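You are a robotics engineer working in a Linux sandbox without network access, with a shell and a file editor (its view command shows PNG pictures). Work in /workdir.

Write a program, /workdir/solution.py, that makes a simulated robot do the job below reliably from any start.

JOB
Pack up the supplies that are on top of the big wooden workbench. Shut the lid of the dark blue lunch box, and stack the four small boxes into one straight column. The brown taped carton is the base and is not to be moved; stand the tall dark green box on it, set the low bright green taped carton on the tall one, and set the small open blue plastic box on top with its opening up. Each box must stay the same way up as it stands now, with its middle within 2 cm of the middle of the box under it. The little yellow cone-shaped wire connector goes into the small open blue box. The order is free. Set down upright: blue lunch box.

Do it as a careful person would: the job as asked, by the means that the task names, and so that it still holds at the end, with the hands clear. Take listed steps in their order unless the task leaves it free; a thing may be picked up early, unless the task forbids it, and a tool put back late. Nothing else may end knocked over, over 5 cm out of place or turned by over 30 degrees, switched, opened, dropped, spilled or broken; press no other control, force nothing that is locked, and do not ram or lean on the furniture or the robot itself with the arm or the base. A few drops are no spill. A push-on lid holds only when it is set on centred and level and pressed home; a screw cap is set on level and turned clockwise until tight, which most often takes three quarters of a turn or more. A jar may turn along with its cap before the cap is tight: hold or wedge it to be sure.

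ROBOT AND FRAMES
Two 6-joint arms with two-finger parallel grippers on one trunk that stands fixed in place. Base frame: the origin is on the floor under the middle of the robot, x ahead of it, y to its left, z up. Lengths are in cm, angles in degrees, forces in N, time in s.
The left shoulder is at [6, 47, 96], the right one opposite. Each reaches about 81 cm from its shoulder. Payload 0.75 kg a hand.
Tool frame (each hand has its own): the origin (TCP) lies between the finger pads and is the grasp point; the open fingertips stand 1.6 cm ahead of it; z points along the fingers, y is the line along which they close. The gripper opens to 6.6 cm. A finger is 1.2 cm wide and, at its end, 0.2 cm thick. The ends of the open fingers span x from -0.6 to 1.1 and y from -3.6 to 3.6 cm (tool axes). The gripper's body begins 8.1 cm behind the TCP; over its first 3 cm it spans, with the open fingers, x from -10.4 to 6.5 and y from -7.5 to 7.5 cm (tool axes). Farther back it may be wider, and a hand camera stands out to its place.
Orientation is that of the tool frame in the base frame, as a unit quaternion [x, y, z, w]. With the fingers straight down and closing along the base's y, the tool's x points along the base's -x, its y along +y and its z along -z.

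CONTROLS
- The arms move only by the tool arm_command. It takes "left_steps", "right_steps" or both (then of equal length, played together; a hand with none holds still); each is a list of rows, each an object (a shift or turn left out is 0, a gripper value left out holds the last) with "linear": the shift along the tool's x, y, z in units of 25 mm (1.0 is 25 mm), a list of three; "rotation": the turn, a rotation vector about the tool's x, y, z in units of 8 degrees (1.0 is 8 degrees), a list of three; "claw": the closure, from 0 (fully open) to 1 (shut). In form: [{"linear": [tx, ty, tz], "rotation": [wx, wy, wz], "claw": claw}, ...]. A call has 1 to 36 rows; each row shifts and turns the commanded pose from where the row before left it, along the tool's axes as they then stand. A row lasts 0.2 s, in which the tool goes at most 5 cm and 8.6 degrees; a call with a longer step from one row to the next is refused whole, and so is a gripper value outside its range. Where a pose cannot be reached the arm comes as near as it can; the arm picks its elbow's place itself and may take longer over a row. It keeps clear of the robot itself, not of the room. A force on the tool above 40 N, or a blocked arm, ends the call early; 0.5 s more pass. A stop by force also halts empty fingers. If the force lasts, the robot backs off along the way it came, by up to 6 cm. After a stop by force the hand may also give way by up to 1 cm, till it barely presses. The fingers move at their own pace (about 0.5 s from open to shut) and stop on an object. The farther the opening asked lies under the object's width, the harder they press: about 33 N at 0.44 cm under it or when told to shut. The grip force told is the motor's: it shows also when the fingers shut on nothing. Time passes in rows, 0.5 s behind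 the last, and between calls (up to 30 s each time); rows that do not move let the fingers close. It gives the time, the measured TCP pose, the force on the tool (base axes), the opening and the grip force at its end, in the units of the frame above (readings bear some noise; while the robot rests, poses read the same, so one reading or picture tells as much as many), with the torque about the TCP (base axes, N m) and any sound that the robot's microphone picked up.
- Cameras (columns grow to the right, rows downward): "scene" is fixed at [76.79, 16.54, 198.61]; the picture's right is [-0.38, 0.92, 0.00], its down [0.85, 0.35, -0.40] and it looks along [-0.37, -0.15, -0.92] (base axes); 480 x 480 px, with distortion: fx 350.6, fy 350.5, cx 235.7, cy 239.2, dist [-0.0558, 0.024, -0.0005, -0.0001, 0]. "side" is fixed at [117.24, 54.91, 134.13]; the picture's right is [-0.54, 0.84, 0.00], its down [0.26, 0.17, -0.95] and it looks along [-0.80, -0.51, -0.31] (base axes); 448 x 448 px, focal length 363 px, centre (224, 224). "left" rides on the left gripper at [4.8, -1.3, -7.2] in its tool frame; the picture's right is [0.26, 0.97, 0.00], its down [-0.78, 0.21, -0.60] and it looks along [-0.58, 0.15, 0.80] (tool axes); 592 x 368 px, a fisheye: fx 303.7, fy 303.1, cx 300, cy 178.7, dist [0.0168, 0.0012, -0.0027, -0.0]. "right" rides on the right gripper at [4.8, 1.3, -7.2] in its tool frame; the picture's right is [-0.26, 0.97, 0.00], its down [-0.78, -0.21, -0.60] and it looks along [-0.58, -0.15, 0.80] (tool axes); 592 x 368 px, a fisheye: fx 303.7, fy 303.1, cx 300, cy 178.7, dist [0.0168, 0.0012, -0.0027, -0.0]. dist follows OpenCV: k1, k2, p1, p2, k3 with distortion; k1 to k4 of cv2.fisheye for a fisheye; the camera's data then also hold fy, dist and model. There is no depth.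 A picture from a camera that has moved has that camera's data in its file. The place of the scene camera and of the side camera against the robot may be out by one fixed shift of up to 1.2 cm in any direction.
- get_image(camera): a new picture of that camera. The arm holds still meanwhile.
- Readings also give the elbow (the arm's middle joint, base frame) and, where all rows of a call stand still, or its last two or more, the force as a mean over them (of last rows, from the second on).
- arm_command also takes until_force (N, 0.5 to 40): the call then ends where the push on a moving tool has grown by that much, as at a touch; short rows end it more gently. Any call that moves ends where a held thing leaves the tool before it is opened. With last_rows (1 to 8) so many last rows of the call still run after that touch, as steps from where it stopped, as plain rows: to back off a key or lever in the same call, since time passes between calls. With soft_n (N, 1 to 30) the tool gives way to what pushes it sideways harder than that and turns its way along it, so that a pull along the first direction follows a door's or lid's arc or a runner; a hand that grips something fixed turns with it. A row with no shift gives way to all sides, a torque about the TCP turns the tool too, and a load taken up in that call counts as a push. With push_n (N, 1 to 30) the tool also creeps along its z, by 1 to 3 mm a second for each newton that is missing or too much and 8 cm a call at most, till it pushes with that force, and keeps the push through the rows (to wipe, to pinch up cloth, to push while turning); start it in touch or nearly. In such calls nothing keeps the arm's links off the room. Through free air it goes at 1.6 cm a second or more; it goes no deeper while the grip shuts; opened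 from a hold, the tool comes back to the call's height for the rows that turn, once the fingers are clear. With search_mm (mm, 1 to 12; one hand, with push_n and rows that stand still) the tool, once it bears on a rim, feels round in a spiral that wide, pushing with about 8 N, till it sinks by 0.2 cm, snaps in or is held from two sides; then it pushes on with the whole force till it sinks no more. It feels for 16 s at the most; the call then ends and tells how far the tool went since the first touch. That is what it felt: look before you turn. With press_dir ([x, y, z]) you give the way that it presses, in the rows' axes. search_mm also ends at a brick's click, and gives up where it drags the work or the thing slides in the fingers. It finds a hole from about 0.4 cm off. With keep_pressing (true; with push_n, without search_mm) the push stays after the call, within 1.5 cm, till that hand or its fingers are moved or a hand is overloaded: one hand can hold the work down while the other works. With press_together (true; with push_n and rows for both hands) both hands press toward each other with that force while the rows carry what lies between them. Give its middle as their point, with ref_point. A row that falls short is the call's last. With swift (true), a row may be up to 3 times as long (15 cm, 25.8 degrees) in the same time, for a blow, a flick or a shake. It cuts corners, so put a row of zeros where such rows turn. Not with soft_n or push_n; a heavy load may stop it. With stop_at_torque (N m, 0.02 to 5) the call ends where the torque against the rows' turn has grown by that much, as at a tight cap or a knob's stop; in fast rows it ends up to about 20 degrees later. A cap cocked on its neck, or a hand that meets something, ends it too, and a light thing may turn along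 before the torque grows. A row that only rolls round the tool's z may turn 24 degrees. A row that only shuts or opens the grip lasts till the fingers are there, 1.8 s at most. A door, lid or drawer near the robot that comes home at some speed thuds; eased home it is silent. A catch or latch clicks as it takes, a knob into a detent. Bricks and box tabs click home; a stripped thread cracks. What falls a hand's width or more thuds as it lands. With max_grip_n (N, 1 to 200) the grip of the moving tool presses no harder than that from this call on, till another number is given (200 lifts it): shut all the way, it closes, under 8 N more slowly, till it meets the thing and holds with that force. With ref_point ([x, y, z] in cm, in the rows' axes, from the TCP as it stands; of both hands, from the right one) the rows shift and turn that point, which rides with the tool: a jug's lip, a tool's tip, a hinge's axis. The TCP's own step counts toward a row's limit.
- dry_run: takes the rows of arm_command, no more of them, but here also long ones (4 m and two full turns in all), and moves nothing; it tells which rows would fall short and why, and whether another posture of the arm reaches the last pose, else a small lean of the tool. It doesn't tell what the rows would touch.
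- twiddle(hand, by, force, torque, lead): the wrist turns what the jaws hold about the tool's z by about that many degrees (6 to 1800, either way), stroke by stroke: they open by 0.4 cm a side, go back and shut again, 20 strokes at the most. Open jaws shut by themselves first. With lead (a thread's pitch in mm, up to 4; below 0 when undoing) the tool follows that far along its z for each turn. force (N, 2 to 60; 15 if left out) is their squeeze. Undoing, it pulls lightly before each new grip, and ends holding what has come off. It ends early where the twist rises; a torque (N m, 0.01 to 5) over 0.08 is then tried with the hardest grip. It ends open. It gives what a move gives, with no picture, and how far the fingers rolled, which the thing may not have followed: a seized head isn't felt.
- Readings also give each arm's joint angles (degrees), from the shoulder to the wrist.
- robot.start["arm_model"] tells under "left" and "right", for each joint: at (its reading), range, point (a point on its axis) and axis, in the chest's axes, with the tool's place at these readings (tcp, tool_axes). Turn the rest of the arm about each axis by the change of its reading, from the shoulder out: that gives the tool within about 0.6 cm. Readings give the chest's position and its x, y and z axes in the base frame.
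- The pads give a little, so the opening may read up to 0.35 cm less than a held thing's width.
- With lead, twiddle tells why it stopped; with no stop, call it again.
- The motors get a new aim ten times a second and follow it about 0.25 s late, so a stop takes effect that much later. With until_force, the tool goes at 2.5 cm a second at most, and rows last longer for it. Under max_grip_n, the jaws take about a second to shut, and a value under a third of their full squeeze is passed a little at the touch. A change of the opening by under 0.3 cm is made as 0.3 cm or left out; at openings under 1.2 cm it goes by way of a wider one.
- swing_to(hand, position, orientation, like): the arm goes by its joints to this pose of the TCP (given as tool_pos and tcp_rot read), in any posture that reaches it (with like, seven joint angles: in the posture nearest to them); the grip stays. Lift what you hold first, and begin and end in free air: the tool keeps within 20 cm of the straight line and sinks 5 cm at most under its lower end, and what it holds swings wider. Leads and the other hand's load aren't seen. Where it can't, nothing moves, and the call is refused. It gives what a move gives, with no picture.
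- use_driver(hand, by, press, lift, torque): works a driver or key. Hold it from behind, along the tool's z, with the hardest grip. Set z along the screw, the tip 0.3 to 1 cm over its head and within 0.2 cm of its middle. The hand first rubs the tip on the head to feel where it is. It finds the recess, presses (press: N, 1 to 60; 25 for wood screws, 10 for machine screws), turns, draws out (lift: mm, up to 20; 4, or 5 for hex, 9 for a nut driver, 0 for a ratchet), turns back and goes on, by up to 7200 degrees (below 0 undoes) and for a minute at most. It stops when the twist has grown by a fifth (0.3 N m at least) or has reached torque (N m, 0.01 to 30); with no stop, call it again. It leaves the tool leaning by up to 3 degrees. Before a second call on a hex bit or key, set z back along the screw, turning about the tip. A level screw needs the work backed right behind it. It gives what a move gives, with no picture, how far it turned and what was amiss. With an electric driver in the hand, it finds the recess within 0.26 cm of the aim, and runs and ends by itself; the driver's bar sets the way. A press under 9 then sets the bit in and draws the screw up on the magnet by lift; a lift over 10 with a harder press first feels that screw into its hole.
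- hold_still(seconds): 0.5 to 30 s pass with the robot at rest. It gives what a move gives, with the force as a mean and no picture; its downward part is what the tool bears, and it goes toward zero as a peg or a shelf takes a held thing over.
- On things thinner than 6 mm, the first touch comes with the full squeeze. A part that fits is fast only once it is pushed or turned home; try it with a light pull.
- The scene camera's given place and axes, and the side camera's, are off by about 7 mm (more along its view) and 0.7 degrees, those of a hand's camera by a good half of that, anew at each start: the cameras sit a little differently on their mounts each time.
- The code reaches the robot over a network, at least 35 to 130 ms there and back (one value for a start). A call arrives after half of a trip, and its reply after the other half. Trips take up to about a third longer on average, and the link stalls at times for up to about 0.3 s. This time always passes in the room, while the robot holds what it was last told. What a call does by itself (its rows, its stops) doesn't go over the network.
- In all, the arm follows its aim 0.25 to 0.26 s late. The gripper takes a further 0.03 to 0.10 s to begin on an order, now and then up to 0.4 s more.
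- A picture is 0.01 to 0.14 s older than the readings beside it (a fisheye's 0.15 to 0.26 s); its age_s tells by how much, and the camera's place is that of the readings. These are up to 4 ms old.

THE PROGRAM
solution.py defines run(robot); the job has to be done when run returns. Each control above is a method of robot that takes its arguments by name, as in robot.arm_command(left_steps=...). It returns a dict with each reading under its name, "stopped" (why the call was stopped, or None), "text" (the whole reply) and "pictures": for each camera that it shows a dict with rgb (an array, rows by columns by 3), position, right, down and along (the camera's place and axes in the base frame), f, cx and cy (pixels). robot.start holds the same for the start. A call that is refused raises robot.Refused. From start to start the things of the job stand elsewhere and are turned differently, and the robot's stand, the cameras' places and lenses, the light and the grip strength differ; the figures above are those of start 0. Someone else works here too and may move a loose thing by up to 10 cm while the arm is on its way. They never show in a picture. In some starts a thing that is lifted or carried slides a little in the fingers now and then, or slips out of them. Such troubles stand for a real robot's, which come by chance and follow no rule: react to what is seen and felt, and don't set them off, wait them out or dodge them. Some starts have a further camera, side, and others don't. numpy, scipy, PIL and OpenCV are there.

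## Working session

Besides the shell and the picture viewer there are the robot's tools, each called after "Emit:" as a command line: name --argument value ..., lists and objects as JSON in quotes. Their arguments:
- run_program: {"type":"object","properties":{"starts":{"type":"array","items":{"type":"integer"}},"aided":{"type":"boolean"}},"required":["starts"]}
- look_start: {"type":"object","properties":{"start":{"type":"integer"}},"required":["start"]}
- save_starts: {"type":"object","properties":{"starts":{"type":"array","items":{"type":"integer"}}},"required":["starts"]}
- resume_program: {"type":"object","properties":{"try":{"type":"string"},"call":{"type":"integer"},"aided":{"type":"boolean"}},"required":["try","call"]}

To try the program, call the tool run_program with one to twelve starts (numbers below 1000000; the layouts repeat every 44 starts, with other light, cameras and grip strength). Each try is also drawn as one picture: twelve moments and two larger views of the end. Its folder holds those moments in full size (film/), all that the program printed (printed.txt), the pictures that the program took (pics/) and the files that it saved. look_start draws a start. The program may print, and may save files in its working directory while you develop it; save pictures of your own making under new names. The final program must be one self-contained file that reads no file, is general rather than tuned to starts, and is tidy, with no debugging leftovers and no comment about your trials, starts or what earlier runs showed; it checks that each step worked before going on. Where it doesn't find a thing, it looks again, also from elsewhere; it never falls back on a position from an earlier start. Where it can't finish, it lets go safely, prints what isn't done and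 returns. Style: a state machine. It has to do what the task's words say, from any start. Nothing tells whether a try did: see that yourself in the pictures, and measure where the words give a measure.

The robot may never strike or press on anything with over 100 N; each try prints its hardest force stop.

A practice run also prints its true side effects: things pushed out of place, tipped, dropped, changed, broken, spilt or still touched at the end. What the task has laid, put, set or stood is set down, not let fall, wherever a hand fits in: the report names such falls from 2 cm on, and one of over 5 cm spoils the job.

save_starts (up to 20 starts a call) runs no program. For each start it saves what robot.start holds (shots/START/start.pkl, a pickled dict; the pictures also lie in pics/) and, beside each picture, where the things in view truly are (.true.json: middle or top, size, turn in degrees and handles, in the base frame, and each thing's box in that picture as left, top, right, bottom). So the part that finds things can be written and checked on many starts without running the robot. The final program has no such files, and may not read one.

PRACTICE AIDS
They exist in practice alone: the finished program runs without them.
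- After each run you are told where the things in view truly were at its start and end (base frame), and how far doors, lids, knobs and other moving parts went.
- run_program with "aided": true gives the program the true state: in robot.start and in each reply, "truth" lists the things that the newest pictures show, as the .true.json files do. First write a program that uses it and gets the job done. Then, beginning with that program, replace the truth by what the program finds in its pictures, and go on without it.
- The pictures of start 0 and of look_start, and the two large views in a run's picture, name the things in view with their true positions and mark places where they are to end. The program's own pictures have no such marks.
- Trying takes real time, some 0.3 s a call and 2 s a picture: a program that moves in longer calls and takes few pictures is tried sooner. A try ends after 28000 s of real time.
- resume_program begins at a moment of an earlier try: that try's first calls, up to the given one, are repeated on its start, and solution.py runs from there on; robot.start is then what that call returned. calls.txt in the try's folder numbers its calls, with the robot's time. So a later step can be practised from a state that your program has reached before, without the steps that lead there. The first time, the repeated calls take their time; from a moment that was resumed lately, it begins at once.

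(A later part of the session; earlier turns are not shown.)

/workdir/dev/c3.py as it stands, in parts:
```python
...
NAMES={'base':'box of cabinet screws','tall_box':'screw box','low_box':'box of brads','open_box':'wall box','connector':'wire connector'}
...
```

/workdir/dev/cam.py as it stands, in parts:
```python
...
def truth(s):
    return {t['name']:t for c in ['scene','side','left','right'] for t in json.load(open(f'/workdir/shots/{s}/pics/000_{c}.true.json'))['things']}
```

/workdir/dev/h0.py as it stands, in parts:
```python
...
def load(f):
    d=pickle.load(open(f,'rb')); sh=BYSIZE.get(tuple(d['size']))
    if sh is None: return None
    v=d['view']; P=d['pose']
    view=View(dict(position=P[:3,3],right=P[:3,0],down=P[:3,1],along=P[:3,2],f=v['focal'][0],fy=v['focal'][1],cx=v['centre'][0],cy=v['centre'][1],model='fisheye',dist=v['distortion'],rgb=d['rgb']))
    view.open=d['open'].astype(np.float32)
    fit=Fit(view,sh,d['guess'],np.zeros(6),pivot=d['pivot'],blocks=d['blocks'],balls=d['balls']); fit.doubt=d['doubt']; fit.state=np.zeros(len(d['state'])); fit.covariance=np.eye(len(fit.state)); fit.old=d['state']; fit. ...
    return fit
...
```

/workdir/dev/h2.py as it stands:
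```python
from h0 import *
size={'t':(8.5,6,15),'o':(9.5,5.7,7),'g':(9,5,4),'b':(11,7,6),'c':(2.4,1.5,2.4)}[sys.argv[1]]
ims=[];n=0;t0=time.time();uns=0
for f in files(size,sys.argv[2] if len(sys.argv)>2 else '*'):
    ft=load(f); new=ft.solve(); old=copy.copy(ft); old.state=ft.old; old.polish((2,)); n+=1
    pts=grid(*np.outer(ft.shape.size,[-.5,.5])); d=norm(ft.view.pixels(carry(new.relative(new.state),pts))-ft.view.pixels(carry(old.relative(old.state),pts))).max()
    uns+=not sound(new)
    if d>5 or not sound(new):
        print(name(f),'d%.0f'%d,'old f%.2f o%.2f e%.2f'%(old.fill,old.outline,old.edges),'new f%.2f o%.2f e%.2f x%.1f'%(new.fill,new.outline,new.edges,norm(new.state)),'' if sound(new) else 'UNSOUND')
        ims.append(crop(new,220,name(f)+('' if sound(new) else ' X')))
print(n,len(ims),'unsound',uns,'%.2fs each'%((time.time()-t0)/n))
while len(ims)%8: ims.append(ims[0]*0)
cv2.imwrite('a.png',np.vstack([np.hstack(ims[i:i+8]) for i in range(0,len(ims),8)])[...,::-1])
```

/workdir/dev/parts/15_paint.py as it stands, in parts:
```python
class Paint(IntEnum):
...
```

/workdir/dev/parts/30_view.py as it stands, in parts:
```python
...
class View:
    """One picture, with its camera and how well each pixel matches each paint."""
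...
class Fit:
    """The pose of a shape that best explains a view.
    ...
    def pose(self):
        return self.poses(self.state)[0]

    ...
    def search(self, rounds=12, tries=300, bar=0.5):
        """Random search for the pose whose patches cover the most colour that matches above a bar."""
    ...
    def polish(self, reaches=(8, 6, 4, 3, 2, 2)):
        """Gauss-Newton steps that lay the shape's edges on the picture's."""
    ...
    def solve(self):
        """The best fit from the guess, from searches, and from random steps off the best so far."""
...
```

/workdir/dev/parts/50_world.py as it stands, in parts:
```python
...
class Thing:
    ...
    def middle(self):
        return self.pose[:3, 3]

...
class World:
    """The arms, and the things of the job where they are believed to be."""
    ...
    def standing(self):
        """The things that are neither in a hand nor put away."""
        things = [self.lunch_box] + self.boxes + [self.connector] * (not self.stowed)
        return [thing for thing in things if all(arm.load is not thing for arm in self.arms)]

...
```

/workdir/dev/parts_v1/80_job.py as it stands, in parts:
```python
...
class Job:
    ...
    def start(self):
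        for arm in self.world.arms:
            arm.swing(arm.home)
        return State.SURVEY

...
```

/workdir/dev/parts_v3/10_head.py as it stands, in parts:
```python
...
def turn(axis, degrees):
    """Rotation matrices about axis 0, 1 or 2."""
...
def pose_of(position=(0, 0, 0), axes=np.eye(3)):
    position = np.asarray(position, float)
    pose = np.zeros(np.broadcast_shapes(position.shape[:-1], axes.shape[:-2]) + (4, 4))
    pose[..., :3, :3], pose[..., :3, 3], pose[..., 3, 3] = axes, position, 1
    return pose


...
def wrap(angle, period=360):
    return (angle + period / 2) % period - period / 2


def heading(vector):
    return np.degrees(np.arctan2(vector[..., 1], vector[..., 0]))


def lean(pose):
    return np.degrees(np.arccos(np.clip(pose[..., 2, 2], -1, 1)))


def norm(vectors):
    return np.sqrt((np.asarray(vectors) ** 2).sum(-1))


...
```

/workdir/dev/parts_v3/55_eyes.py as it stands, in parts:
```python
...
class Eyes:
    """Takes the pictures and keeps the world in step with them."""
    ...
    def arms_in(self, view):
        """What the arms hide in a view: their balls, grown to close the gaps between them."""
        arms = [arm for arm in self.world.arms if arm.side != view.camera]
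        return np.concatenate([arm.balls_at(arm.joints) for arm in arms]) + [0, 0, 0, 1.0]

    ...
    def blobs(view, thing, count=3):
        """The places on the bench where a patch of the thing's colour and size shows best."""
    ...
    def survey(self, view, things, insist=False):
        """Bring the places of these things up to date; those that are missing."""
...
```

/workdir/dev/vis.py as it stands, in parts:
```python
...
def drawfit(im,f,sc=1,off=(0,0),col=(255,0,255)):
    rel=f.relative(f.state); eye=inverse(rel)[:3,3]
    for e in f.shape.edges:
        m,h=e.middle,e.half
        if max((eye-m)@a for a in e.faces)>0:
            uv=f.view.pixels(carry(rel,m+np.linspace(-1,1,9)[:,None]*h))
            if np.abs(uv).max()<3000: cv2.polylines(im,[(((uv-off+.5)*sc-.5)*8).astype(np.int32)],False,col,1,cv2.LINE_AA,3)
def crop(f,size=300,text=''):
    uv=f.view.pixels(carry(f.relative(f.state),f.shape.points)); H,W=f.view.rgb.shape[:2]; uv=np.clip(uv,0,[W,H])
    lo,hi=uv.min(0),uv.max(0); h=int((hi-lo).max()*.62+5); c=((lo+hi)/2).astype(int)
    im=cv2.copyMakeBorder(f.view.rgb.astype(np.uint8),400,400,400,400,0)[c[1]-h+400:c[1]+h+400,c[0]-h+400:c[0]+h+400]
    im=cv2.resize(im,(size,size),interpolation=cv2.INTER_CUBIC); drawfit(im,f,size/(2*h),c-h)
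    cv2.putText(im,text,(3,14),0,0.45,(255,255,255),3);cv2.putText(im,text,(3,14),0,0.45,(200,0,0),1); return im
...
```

View /workdir/dev/a.png

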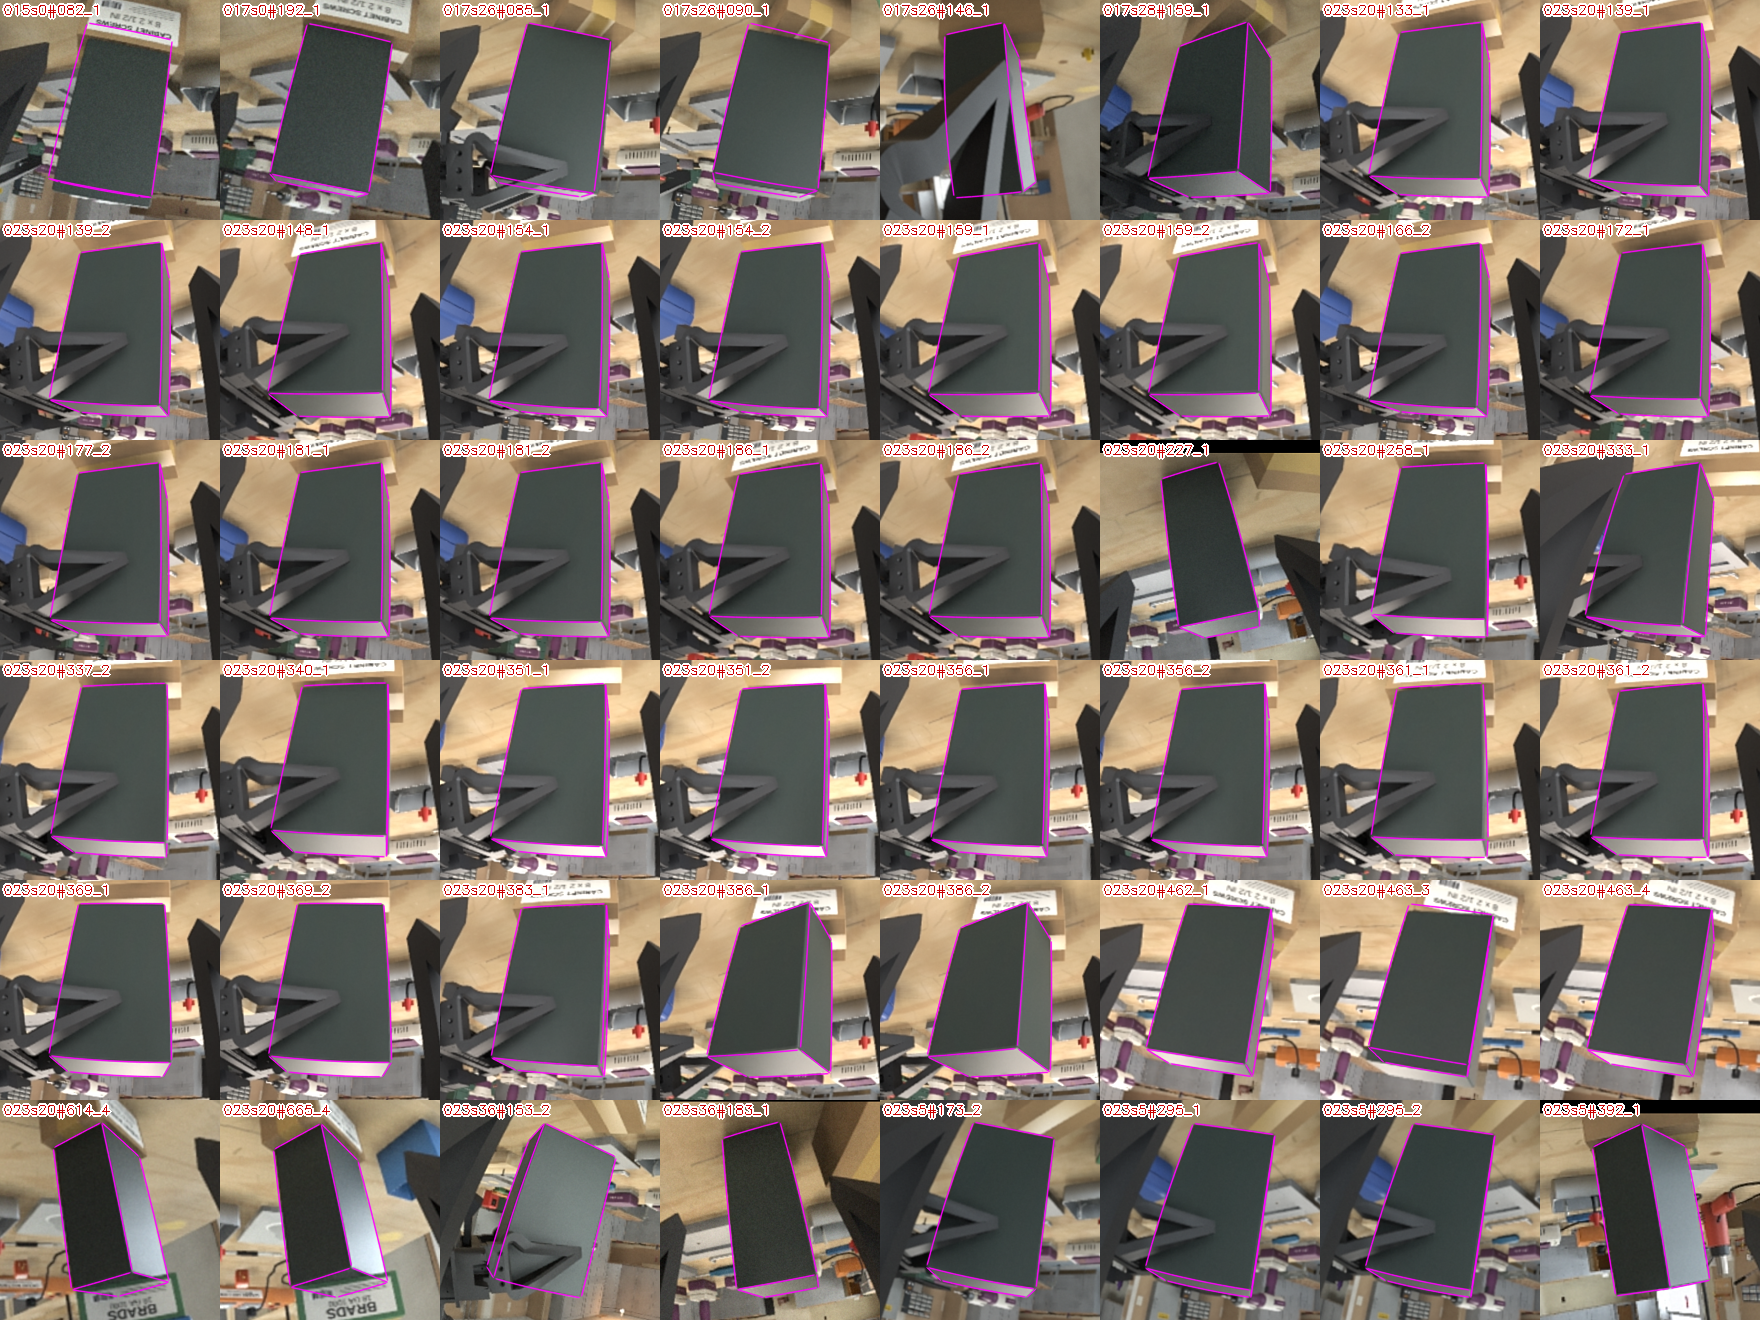

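```bash
cd /workdir/dev; (python3 h2.py o; mv a.png b.png; python3 h2.py g; mv a.png c.png; python3 h2.py b; mv a.png m1.png; python3 h2.py c; mv a.png m2.png) 2>&1 | tail -70; python3 - <<'E'
import cv2,numpy as np,os
cv2.imwrite('a.png',np.vstack([cv2.imread(f) for f in('b.png','c.png','m1.png','m2.png')]))
E
```

```text
013s25#148_1 d7 old f0.97 o0.90 e0.90 new f0.98 o1.00 e0.90 x0.3 
013s25#167_1 d6 old f0.84 o0.67 e0.67 new f0.89 o0.83 e0.83 x1.7 
013s25#174_1 d9 old f0.88 o0.70 e0.70 new f0.89 o0.95 e0.84 x1.2 
013s25#179_1 d8 old f0.90 o0.71 e0.71 new f0.91 o0.93 e0.81 x0.4 
013s25#181_1 d9 old f0.86 o0.69 e0.69 new f0.88 o0.94 e0.92 x1.6 
015s7#134_1 d0 old f0.99 o0.95 e0.95 new f0.99 o0.95 e0.95 x0.7 UNSOUND
015s7#137_1 d0 old f0.99 o0.95 e0.95 new f0.99 o0.95 e0.95 x0.6 UNSOUND
015s7#144_1 d0 old f0.00 o0.00 e0.00 new f0.00 o0.00 e0.00 x0.0 UNSOUND
015s7#147_1 d0 old f0.00 o0.00 e0.00 new f0.00 o0.00 e0.00 x0.0 UNSOUND
017s26#531_1 d0 old f0.71 o0.44 e0.50 new f0.71 o0.44 e0.50 x1.8 UNSOUND
017s26#730_1 d0 old f0.97 o0.39 e0.42 new f0.97 o0.40 e0.42 x0.5 UNSOUND
236 11 unsound 6 0.46s each
015s0#149_1 d1 old f0.64 o0.10 e0.09 new f0.63 o0.16 e0.18 x0.5 UNSOUND
017s0#193_1 d6 old f0.76 o0.71 e0.76 new f0.82 o0.96 e0.97 x1.2 
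017s0#242_1 d0 old f0.73 o0.59 e0.59 new f0.73 o0.59 e0.59 x0.4 UNSOUND
017s26#152_1 d0 old f0.00 o0.00 e0.00 new f0.00 o0.00 e0.00 x0.0 UNSOUND
017s26#152_2 d0 old f0.00 o0.00 e0.00 new f0.00 o0.00 e0.00 x0.0 UNSOUND
017s26#260_1 d1 old f0.88 o0.32 e0.43 new f0.88 o0.42 e0.51 x1.7 UNSOUND
023s20#091_1 d8 old f0.14 o0.10 e0.09 new f0.15 o0.12 e0.11 x1.7 UNSOUND
023s20#547_1 d1 old f0.77 o0.45 e0.40 new f0.76 o0.44 e0.49 x0.3 UNSOUND
023s20#547_2 d17 old f0.72 o0.92 e0.92 new f0.69 o0.78 e0.71 x2.0 
023s36#255_1 d0 old f0.76 o0.44 e0.42 new f0.75 o0.44 e0.42 x0.1 UNSOUND
218 10 unsound 8 1.12s each
023s20#463_1 d0 old f0.63 o0.38 e0.42 new f0.63 o0.40 e0.43 x1.4 UNSOUND
023s20#463_2 d11 old f0.62 o0.41 e0.44 new f0.58 o0.39 e0.45 x1.1 UNSOUND
023s20#660_1 d0 old f0.55 o0.51 e0.64 new f0.55 o0.51 e0.65 x0.3 UNSOUND
023s20#660_2 d0 old f0.55 o0.49 e0.62 new f0.55 o0.49 e0.63 x0.3 UNSOUND
65 4 unsound 4 1.59s each
017s26#037_1 d109 old f0.00 o0.00 e0.00 new f0.00 o0.00 e0.00 x0.0 UNSOUND
017s28#037_1 d92 old f0.00 o0.00 e0.00 new f0.00 o0.00 e0.00 x0.1 UNSOUND
023s5#063_1 d0 old f0.00 o0.00 e0.00 new f0.00 o0.00 e0.00 x0.0 UNSOUND
023s5#063_10 d0 old f0.00 o0.00 e0.00 new f0.00 o0.00 e0.00 x0.0 UNSOUND
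023s5#063_11 d0 old f0.00 o0.00 e0.00 new f0.00 o0.00 e0.00 x0.0 UNSOUND
023s5#063_2 d0 old f0.00 o0.00 e0.00 new f0.00 o0.00 e0.00 x0.0 UNSOUND
023s5#063_3 d0 old f0.00 o0.00 e0.00 new f0.00 o0.00 e0.00 x0.0 UNSOUND
023s5#063_4 d0 old f0.00 o0.00 e0.00 new f0.00 o0.00 e0.00 x0.0 UNSOUND
023s5#063_5 d0 old f0.00 o0.00 e0.00 new f0.00 o0.00 e0.00 x0.0 UNSOUND
023s5#063_6 d0 old f0.00 o0.00 e0.00 new f0.00 o0.00 e0.00 x0.0 UNSOUND
023s5#063_7 d0 old f0.00 o0.00 e0.00 new f0.00 o0.00 e0.00 x0.0 UNSOUND
023s5#063_8 d0 old f0.00 o0.00 e0.00 new f0.00 o0.00 e0.00 x0.0 UNSOUND
023s5#063_9 d0 old f0.00 o0.00 e0.00 new f0.00 o0.00 e0.00 x0.0 UNSOUND
023s5#082_11 d6 old f0.90 o0.19 e0.28 new f1.00 o0.70 e0.75 x0.6 
023s5#082_2 d9 old f0.90 o0.19 e0.28 new f1.00 o0.70 e0.72 x0.8 
023s5#082_3 d8 old f0.83 o0.10 e0.20 new f1.00 o0.70 e0.70 x0.7 
023s5#082_4 d12 old f0.70 o0.07 e0.07 new f1.00 o0.67 e0.69 x0.8 
023s5#082_5 d14 old f0.66 o0.21 e0.17 new f1.00 o0.70 e0.73 x0.7 
023s5#082_6 d9 old f0.91 o0.12 e0.10 new f1.00 o0.70 e0.72 x0.8 
023s5#082_7 d7 old f0.89 o0.21 e0.23 new f1.00 o0.67 e0.69 x0.8 
023s5#082_8 d12 old f0.74 o0.19 e0.16 new f1.00 o0.68 e0.71 x0.8 
023s5#082_9 d7 old f0.97 o0.29 e0.34 new f1.00 o0.67 e0.69 x0.8 
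023s5#086_11 d7 old f0.89 o0.12 e0.21 new f1.00 o0.72 e0.77 x0.3 
023s5#086_2 d8 old f0.89 o0.11 e0.21 new f1.00 o0.72 e0.77 x0.5 
023s5#086_3 d7 old f0.85 o0.10 e0.18 new f1.00 o0.72 e0.77 x0.5 
023s5#086_4 d11 old f0.73 o0.03 e0.05 new f1.00 o0.72 e0.77 x0.5 
023s5#086_5 d13 old f0.75 o0.08 e0.09 new f1.00 o0.72 e0.78 x0.5 
023s5#086_6 d11 old f0.89 o0.12 e0.21 new f1.00 o0.75 e0.79 x1.0 
023s5#086_7 d9 old f0.88 o0.11 e0.21 new f1.00 o0.75 e0.79 x1.0 
023s5#086_8 d10 old f0.80 o0.04 e0.03 new f1.00 o0.72 e0.77 x0.5 
023s5#086_9 d8 old f0.97 o0.35 e0.39 new f1.00 o0.72 e0.77 x0.5 
69 31 unsound 13 1.16s each
```

View /workdir/dev/a.png

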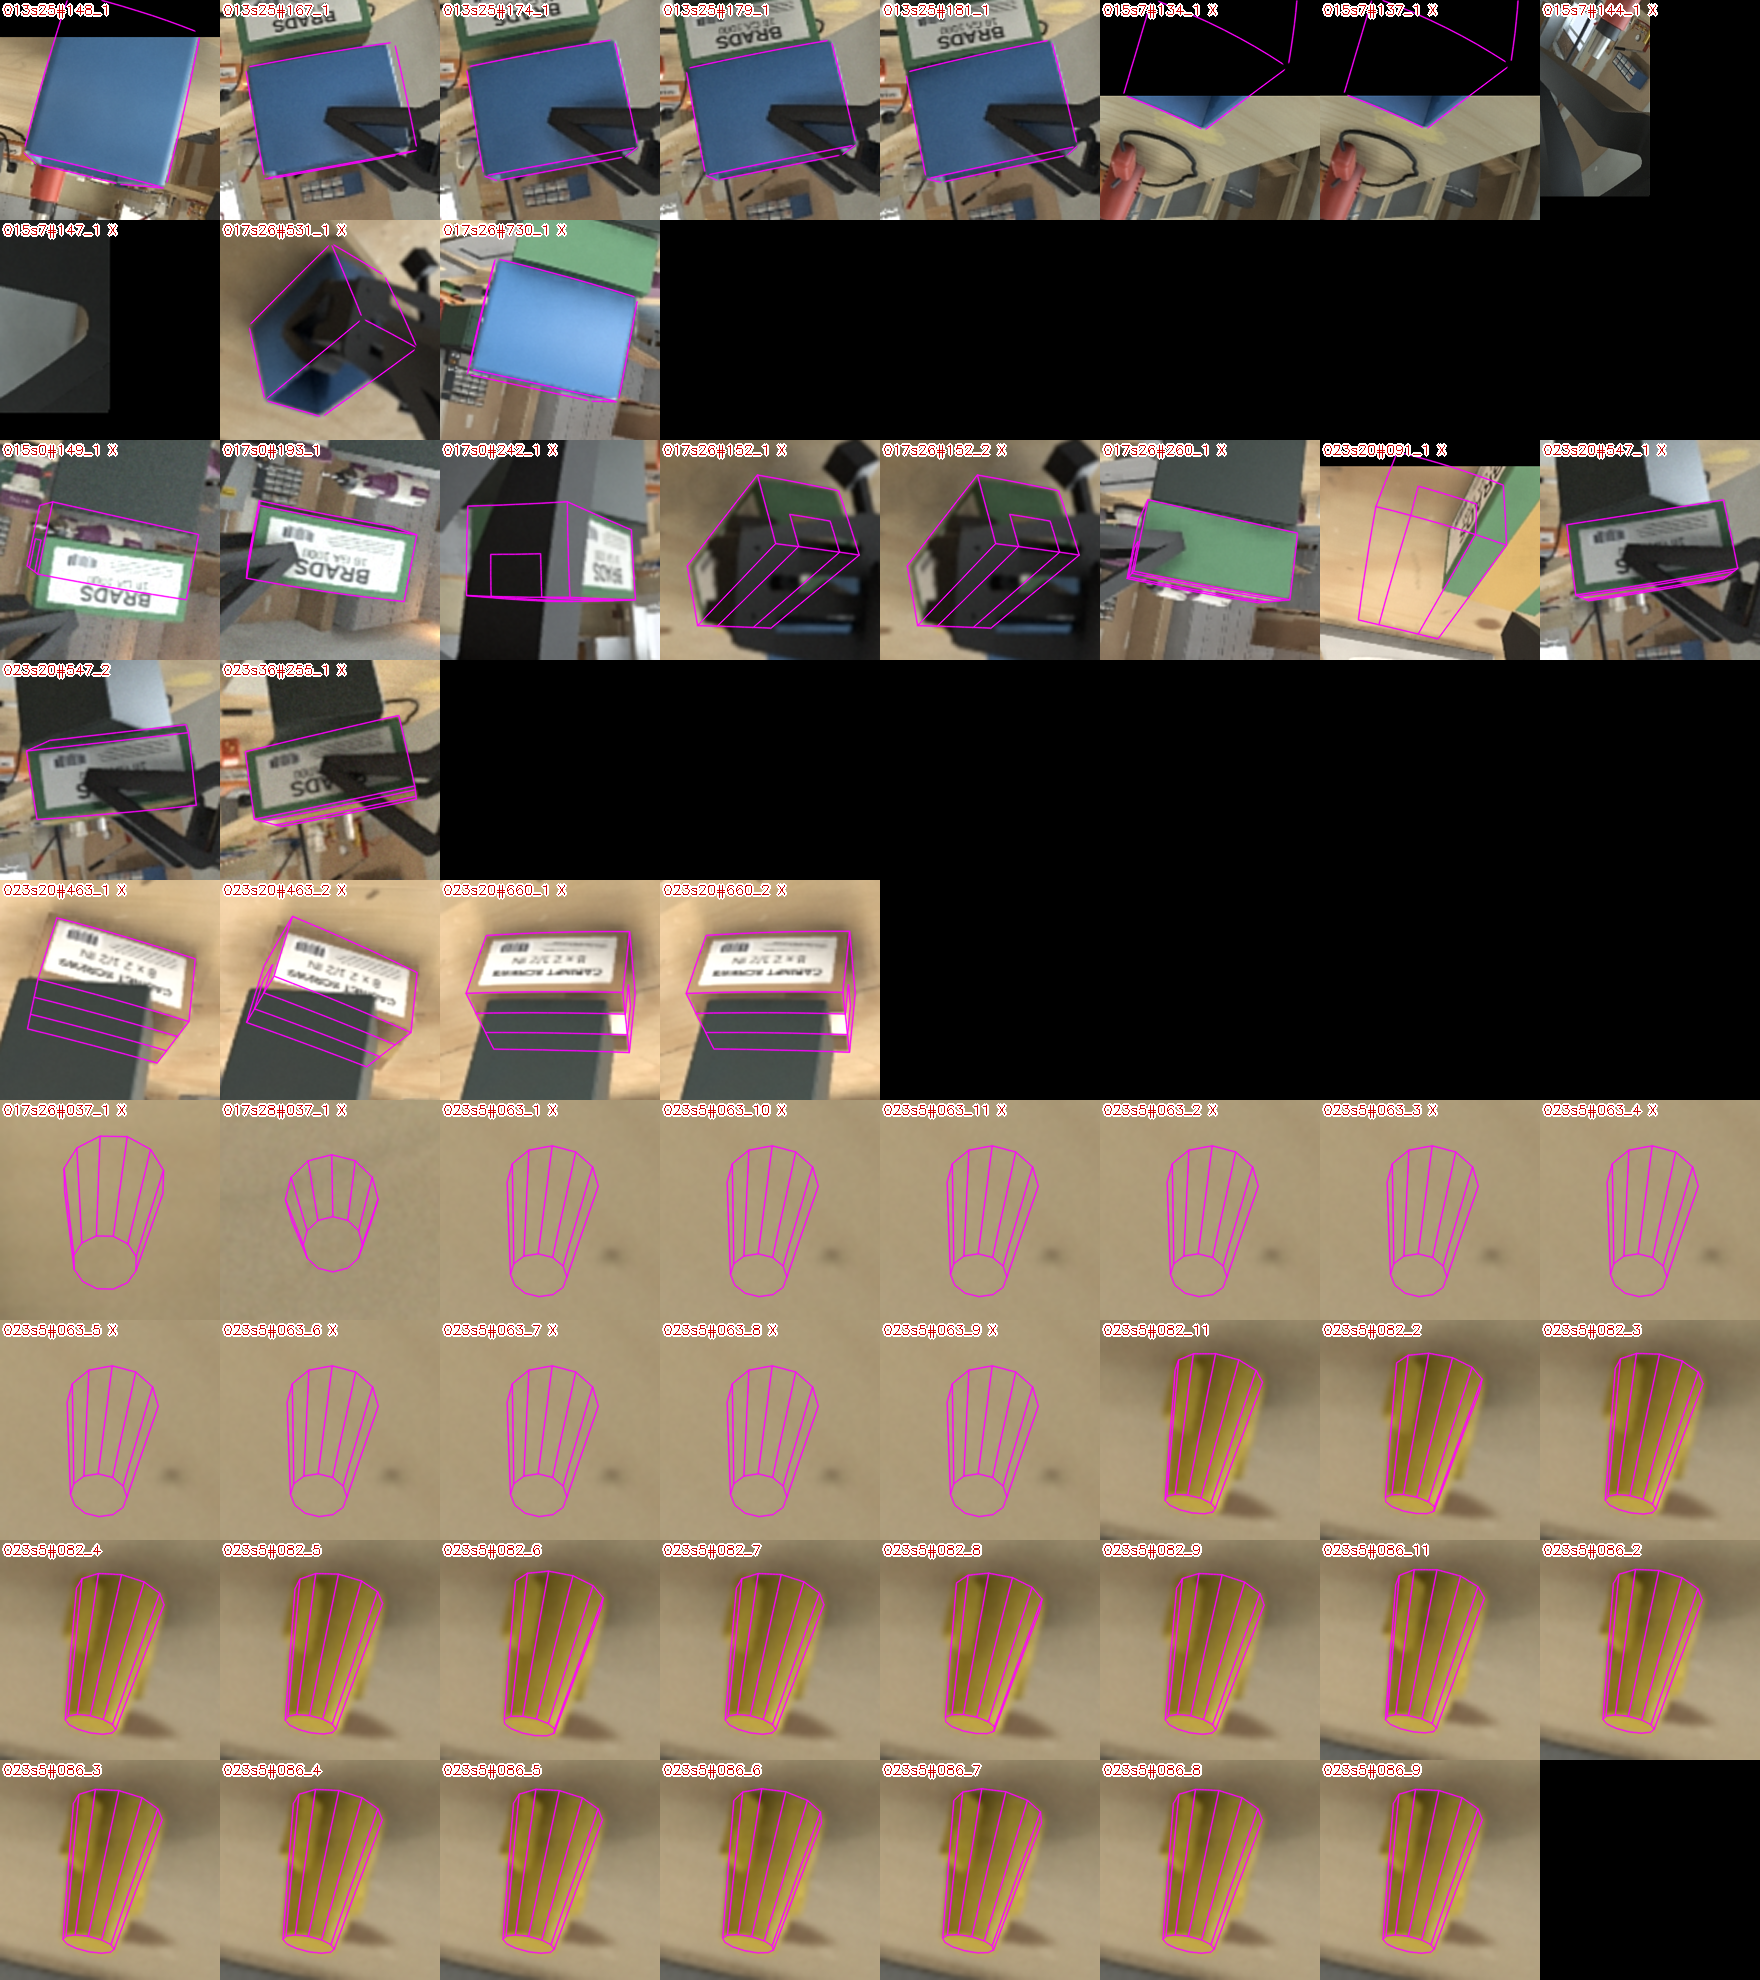

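```bash
cd /workdir/dev; cat > h3.py <<'E'
from h0 import *
ims=[]
for f in sys.argv[1:]:
    ft=load('../runs/'+f+'.pkl')
    for which in (0,1):
        if which: g=ft.solve()
        else: g=copy.copy(ft); g.state=ft.old; g.polish((2,))
        im=crop(g,440,'%s f%.2f o%.2f e%.2f'%(f[4:],g.fill,g.outline,g.edges)); ims.append(im); print(f,which,g.pose[:3,3],lean(g.pose),g.state)
    g=copy.copy(g); g.view=copy.copy(g.view); g.view.rgb=np.dstack([g.view.matches[p]*255 for p in (Paint.TAPE,Paint.GREEN,Paint.GREEN_SIDE)]); ims.append(crop(g,440))
cv2.imwrite('a.png',np.vstack([np.hstack(ims[i:i+3]) for i in range(0,len(ims),3)])[...,::-1])
E
python3 h3.py 023_start20/fit547_1 023_start20/fit547_2 023_start36/fit255_1; grep -A3 "#547 pic" ../runs/023_start20/log.txt;  grep -A3 "#255 pic" ../runs/023_start36/log.txt
```

```text
023_start20/fit547_1 0 [ 52.37   2.16 112.72] 0.42755178425749363 [-0.01 -0.06 -0.02 -0.02  0.18 -0.03]
023_start20/fit547_1 1 [ 52.35   2.15 112.73] 1.0428963952990145 [-0.04 -0.07  0.   -0.22  0.26 -0.01]
023_start20/fit547_2 0 [ 52.19   2.26 112.76] 2.528946812841506 [-0.15  0.04  0.01 -0.08  0.21  0.54]
023_start20/fit547_2 1 [ 52.23   2.27 112.6 ] 5.802590803839733 [-0.12  0.05 -0.06 -0.24  0.43  0.52]
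023_start36/fit255_1 0 [ 56.72  -0.   112.69] 0.2674819313414026 [-0.07 -0.07  0.04  0.08  0.1   0.14]
023_start36/fit255_1 1 [ 56.71  -0.   112.7 ] 0.1669883757656647 [-0.08 -0.07  0.05  0.13  0.03  0.15]
  #547 pic right
    fit [9. 5. 4.] #547 f0.77 s0.52 o0.45 x0.2 pose [ 52.37   2.16 112.71] yaw-52.7 lean0.4 cam [0. 0. 0. 0. 0. 0.]
    fit [9. 5. 4.] #547 f0.79 s0.52 o0.50 x0.8 pose [ 52.19   2.28 112.63] yaw-45.5 lean4.9 cam [0. 0. 0. 0. 0. 0.]
    watch off [-0.24  0.09 -0.37] lean 4.9 d27 el11 ERR prior [-0.22 -0.18 -0.17] seen [-0.32 -0.01 -0.27] fused [-0.32 -0.01 -0.27] tilt 0
  #255 pic right
    fit [9. 5. 4.] #255 f0.76 s0.56 o0.44 x0.4 pose [ 56.7   -0.01 112.67] yaw-43.2 lean1.0 cam [0. 0. 0. 0. 0. 0.]
    fit [9. 5. 4.] #255 f0.73 s0.57 o0.96 x0.6 pose [ 56.34  -0.15 112.75] yaw-39.5 lean4.4 cam [0. 0. 0. 0. 0. 0.]
    watch off [-0.28 -0.01 -0.32] lean 1.6 d27 el13 ERR prior [-0.12 -0.02 -0.24] seen [-0.59  0.09 -0.15] fused [-0.29  0.08 -0.22] tilt 0
```

View /workdir/dev/a.png

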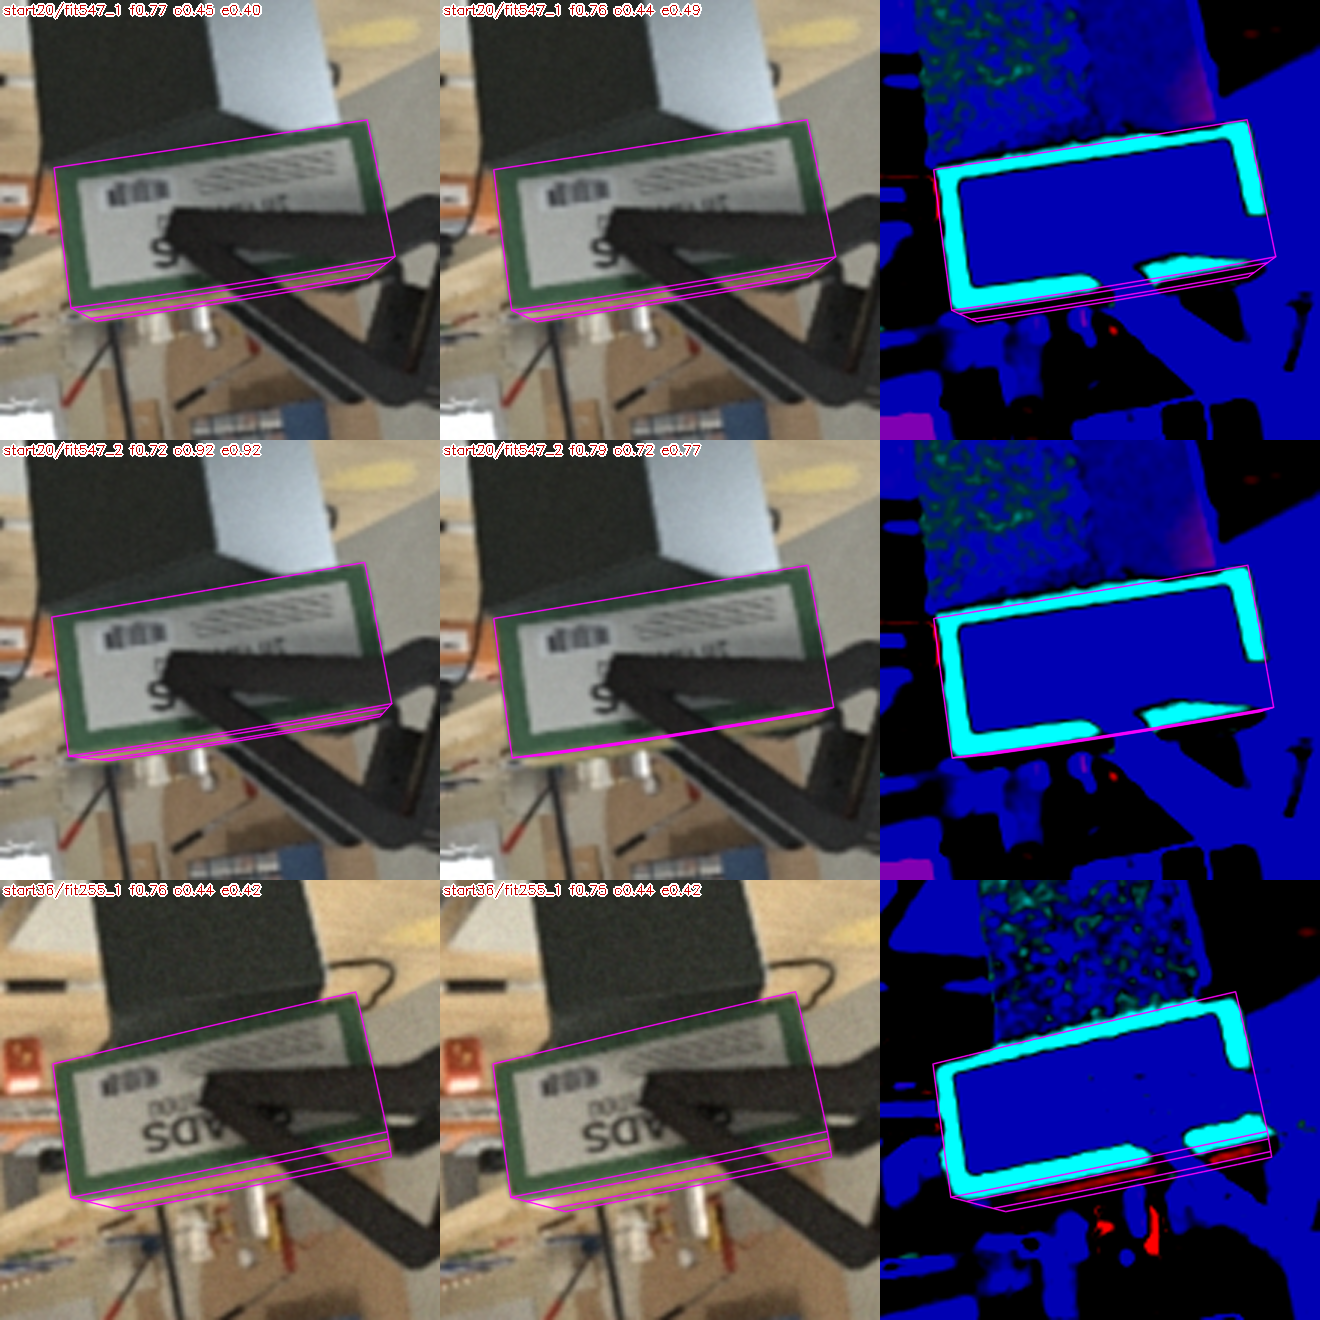

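```bash
cd /workdir/dev; cat > h4.py <<'E'
from c3 import *
errs=[]
for s in range(int(sys.argv[1]),int(sys.argv[2])):
    class R: start=pickle.load(open(f'/workdir/shots/{s}/start.pkl','rb'))
    w=World(R); e=Eyes(R,w); T=truth(s); miss=e.survey(View(R.start['pictures']['scene'],'scene'),w.standing())
    d={k:np.r_[getattr(w,k).middle[:2]-T[n]['centre'][:2],wrap(heading(getattr(w,k).pose[:3,0])-T[n]['yaw'],180)] for k,n in NAMES.items() if getattr(w,k).pose is not None}
    m=np.median([v[:2] for v in d.values()],0); bad={k:(v-np.r_[m,0]).round(1) for k,v in d.items() if norm(v[:2]-m)>.9 or abs(v[2])>5 and k!='connector'}
    if 'tall_box' in d: errs.append(d['tall_box']-np.r_[m,0])
    if miss or bad: print(s,[t.name for t in miss],bad,flush=True)
print(np.std(errs,0),np.abs(errs).max(0))
E
python3 h4.py 0 30 > p0.txt & python3 h4.py 30 60 > p1.txt; wait; cat p0.txt p1.txt
```

```text
8 ['wire connector'] {'open_box': array([-0.4,  0.2,  5.1])}
10 ['wire connector'] {}
15 ['wire connector'] {'open_box': array([ 0.2, -0.1,  5.4])}
16 ['wire connector'] {}
24 [] {'tall_box': array([-0.2,  0. ,  6.9])}
27 [] {'tall_box': array([-12.1,  20.5, -69.7])}
[ 2.19  3.68 12.69] [12.12 20.48 69.74]
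50 ['wire connector'] {}
51 ['wire connector'] {}
59 ['wire connector'] {'open_box': array([ 0.3, -0.6, -6.7])}
[0.19 0.24 1.08] [0.47 0.58 2.91]
```

```bash
cd /workdir/dev; grep -n -B3 "stopped:" ../runs/023_start41/log.txt | grep -v "^--\|follow miss" | cut -c1-260 | head -90
```

```text
274-===== SET_ASIDE cpu 35
275-  #139 t286 r 10 [ 66.84 -10.21 101.39] q [ 41  46  56 -80  38  90] F [-9 -8 -3] w 5.87 21.9  stopped in row 3 (right hand): the force on the tool passed its limit at 40 N (the readings are from after the stop); the commanded pose is now the measured one 
276:!!!! the right arm stopped: stopped in row 3 (right hand): the force on the tool passed its limit at 40 N (the readings are from after the stop); the commanded pose is now the measured one
348-  #176 t362 r 13 [ 61.98  -5.08 101.64] q [ 49  50  48 -77  52  89] F [ 12  14 -13] w 5.87 22.3   
350-  #177 t364 r 7 [ 61.7   -4.77 101.49] q [ 50  50  48 -76  52  88] F [-4 -6 -3] w 5.87 22.1  stopped in row 5 (right hand): the force on the tool passed its limit at 40 N (the readings are from after the stop); the commanded pose is now the measured one 
351:!!!! the right arm stopped: stopped in row 5 (right hand): the force on the tool passed its limit at 40 N (the readings are from after the stop); the commanded pose is now the measured one
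355-===== SET_ASIDE cpu 46
356-  #180 t368 r swing_to [ 61.87  -4.94 102.11] q [ 50  49  48 -76  52  88] F [ 16  16 -12] w 5.87 21.2   
357-  #181 t369 r swing_to [ 61.34  -4.69 101.72] q [ 50  49  48 -76  52  87] F [-17 -21  -5] w 5.87 21.9  stopped (right hand): the force on the tool passed its limit at 40 N (the readings are from after the stop); the commanded pose is now the measured one [
358:!!!! the right arm stopped: stopped (right hand): the force on the tool passed its limit at 40 N (the readings are from after the stop); the commanded pose is now the measured one
359-  #182 t370 r swing_to [ 61.35  -4.68 101.51] q [ 50  49  48 -76  52  87] F [ 8  8 -8] w 5.87 21.5   
360-  #183 t371 r swing_to [ 61.2   -4.63 101.58] q [ 50  49  48 -76  53  87] F [ 14  15 -12] w 5.87 21.8   
361-  #184 t372 r swing_to [ 60.73  -4.28 101.34] q [ 51  49  49 -76  53  87] F [ 2  3 -1] w 5.87 22.0  stopped (right hand): the force on the tool passed its limit at 40 N (the readings are from after the stop); the commanded pose is now the measured one ['st
362:!!!! the right arm stopped: stopped (right hand): the force on the tool passed its limit at 40 N (the readings are from after the stop); the commanded pose is now the measured one
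363-  #185 t373 r swing_to [ 60.73  -4.34 101.31] q [ 51  49  49 -76  53  87] F [ 1  1 -6] w 5.87 21.7   
364-  #186 t374 r swing_to [ 60.61  -4.35 101.03] q [ 51  49  49 -76  53  87] F [-3 -6 -2] w 5.87 22.4  stopped (right hand): the force on the tool passed its limit at 40 N (the readings are from after the stop); the commanded pose is now the measured one ['st
365:!!!! the right arm stopped: stopped (right hand): the force on the tool passed its limit at 40 N (the readings are from after the stop); the commanded pose is now the measured one
370-  #189 t379 r 5 [ 61.97  -4.95 103.92] q [ 49  49  46 -75  52  84] F [ 18  22 -14] w 5.87 21.5   
372-  #190 t380 r 17 [ 61.94  -4.79 103.9 ] q [ 50  49  46 -75  52  85] F [-3 -3 -2] w 5.87 22.0  stopped in row 4 (right hand): the force on the tool passed its limit at 40 N (the readings are from after the stop); the commanded pose is now the measured one 
373:!!!! the right arm stopped: stopped in row 4 (right hand): the force on the tool passed its limit at 40 N (the readings are from after the stop); the commanded pose is now the measured one
607-===== STACK cpu 82
608-  #318 t617 l swing_to [ 54.23  -1.23 102.57] q [ 59  47  54 -82  55  91] F [-8 11 -4] w 5.86 21.9  stopped (left hand): the force on the tool passed its limit at 40 N (the readings are from after the stop); the commanded pose is now the measured one ['sto
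609:!!!! the left arm stopped: stopped (left hand): the force on the tool passed its limit at 40 N (the readings are from after the stop); the commanded pose is now the measured one
610-  #319 t618 l swing_to [ 54.22  -1.24 102.52] q [ 59  47  54 -82  55  91] F [  7 -11  -7] w 5.86 22.2   
611-  #320 t619 l swing_to [ 54.19  -1.16 102.07] q [ 59  47  54 -82  55  90] F [-4  6 -3] w 5.86 21.5  stopped (left hand): the force on the tool passed its limit at 40 N (the readings are from after the stop); the commanded pose is now the measured one ['sto
612:!!!! the left arm stopped: stopped (left hand): the force on the tool passed its limit at 40 N (the readings are from after the stop); the commanded pose is now the measured one
613-  #321 t620 l swing_to [ 54.16  -1.18 101.98] q [ 59  47  54 -81  55  90] F [ 10 -15  -5] w 5.86 21.4   
614-  #322 t622 l swing_to [ 54.13  -1.09 101.76] q [ 59  47  54 -81  55  90] F [-1  3 -1] w 5.86 22.1  stopped (left hand): the force on the tool passed its limit at 40 N (the readings are from after the stop); the commanded pose is now the measured one ['sto
615:!!!! the left arm stopped: stopped (left hand): the force on the tool passed its limit at 40 N (the readings are from after the stop); the commanded pose is now the measured one
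618-  #324 t625 l 10 [ 54.12  -1.07 103.55] q [ 59  46  51 -78  56  85] F [  8 -11 -17] w 5.86 21.6   
620-  #325 t627 l 5 [ 54.32  -1.26 104.65] q [ 59  46  51 -80  56  87] F [ 5 -9  1] w 5.86 21.8  stopped in row 4 (left hand): the force on the tool passed its limit at 40 N (the readings are from after the stop); the commanded pose is now the measured one 
621:!!!! the left arm stopped: stopped in row 4 (left hand): the force on the tool passed its limit at 40 N (the readings are from after the stop); the commanded pose is now the measured one
705-===== STACK cpu 89
706-  #367 t712 l swing_to [ 54.26  -0.7  103.5 ] q [ 58  45  55 -82  55  90] F [ 16 -27  -6] w 5.87 22.1   
707-  #368 t713 l swing_to [ 53.37  -0.61 102.25] q [ 59  45  57 -81  56  90] F [-14  22  -5] w 5.87 21.7  stopped (left hand): the force on the tool passed its limit at 40 N (the readings are from after the stop); the commanded pose is now the measured one ['
708:!!!! the left arm stopped: stopped (left hand): the force on the tool passed its limit at 40 N (the readings are from after the stop); the commanded pose is now the measured one
709-  #369 t714 l swing_to [ 53.35  -0.61 102.17] q [ 59  45  57 -81  56  90] F [  4 -10  -5] w 5.87 21.8   
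710-  #370 t715 l swing_to [ 53.33  -0.44 101.98] q [ 59  45  57 -80  57  89] F [ 13 -20  -8] w 5.87 21.4   
711-  #371 t716 l swing_to [ 51.52  -0.54 101.88] q [ 61  44  59 -80  59  89] F [-15  25  -5] w 5.87 21.9  stopped (left hand): the force on the tool passed its limit at 40 N (the readings are from after the stop); the commanded pose is now the measured one ['
712:!!!! the left arm stopped: stopped (left hand): the force on the tool passed its limit at 40 N (the readings are from after the stop); the commanded pose is now the measured one
```

```bash
cd /workdir/dev; cat x6.py | head -40; sed -n 310,326p ../runs/023_start41/calls.txt | cut -c1-200; cat > h5.py <<'E'
from c3 import *
ims=[]
for s in map(int,sys.argv[1:]):
    class R: start=pickle.load(open(f'/workdir/shots/{s}/start.pkl','rb'))
    w=World(R); e=Eyes(R,w); v=View(R.start['pictures']['scene'],'scene'); im=cv2.resize(v.rgb.astype(np.uint8),None,fx=2,fy=2,interpolation=cv2.INTER_CUBIC); thing=w.tall_box
    for place in e.blobs(v,thing):
        fit=max((Fit(v,thing.shape,pose_of(place,turn(2,yaw)),[1,1,0,0,0,20],balls=e.arms_in(v)).search(8,120).polish((3,2,2)) for yaw in(0,60,-60)),key=quality); drawfit(im,fit,2); print(place,fit.fill,fit.outline,fit.edges,fit.shown)
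    print(truth(s)['screw box'])
    ims.append(im[300:800]); ims.append(cv2.resize(np.dstack([v.matches[p]*255 for p in(Paint.DARK,Paint.GLOSSY_DARK,Paint.GLOSSY_DARK)]).astype(np.uint8),None,fx=2,fy=2)[300:800])
cv2.imwrite('a.png',np.vstack(ims)[...,::-1])
E
python3 h5.py 27
```

```text
def run(robot):
    P = Proxy(robot); instrument(P)
    try:
        j = Job(P); j.survey(); w = j.world; arm = w.arms[0]; sk = j.skills; box = w.low_box
        sk.inspect(arm, box, distance=36, elevation=45, room=7)
        for opening, shift, press, back in ((3.6, (-1, 4, 0), 2.2, 0), (3.6, (-2, 4, 0), 3.2, -2)):
            arm.set_opening(WIDE_OPEN); sk.inspect(arm, box); t0 = dict(P.truth['box of brads'])
            yaw, pitch, roll = grid(np.arange(-70, -39, 5.), np.arange(25, 50, 5), [-90, -75, 75, 90]).T
            axes = pitched(yaw, pitch) @ turn(2, roll); up = np.sign(axes[:, 2, 1])[:, None]
            poses = pose_of(carry(box.pose, np.array([[back, 1.6, 2]])) - (axes @ (FINGERTIP + up * Y * opening / 2)[..., None])[..., 0], axes)
            c = posture_costs(arm, poses, w.obstacles(box), opening) + np.abs(pitch - 35) / 50 + np.abs(arm.joints_at(poses)[:, 5]) / 100
            c = np.where(gaps(carry_balls(shifted(poses, .6 * Z), hand_balls(opening)), [(box.pose, box.size)]) > .15, np.nan_to_num(c, nan=99), 99)
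            p = poses[c.argmin()]; log('== drag', yaw[c.argmin()], pitch[c.argmin()], roll[c.argmin()], c.min())
            assert c.min() < 20
            sk.go(arm, shifted(backed(p, 3), 2 * Z)); j.eyes.sight(arm, box); arm.set_opening(opening, max_grip_n=10); arm.slide(shifted(p, 1.2 * Z))
            arm.touch_down(p, 2.5, 0.5); z = arm.pose[2, 3]; P.get_image(camera='left')
            arm.persist(lambda g=shifted(arm.pose, np.array(shift) - press * Z), h=shifted(arm.pose, -press * Z): arm.line([h, g]), 0.8, touching=True)
            P.get_image(camera='left'); arm.slide(shifted(backed(arm.pose, 2), 3 * Z), within=1.5)
            sk.park(arm); j.survey(); t1 = P.truth['box of brads']; log('== moved', np.array(t1['centre']) - t0['centre'], t0['yaw'], t1['yaw'], t1.get('tilt'))
    except Exception: log(traceback.format_exc())
310 604.5 s arm_command
311 605.4 s swing_to
312 606.3 s swing_to
313 607.2 s swing_to
314 608.2 s arm_command
315 610.0 s arm_command
316 613.3 s arm_command
317 615.4 s arm_command
318 616.9 s swing_to
319 618.1 s swing_to
320 619.3 s swing_to
321 620.4 s swing_to
322 621.6 s swing_to
323 622.5 s swing_to
324 625.1 s arm_command
325 626.6 s arm_command
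326 627.5 s swing_to
[ 49.  -13.5  97.5] 0.8039340191021773 0.43103448275862066 0.4657534246575342 0.998866594246631
[40.   6.  97.5] 0.7309534409188835 0.3793103448275862 0.3013698630136986 0.9987910255857032
[40.  -0.5 97.5] 0.7152070930554653 0.39655172413793105 0.3561643835616438 0.9988812425927255
{'name': 'screw box', 'centre': [49.4, -12.7, 97.5], 'size': [8.5, 6.0, 15.0], 'yaw': 0.0, 'tilt': 0, 'foot_top_z': [90.0, 105.0], 'box': [322, 158, 391, 288]}
```

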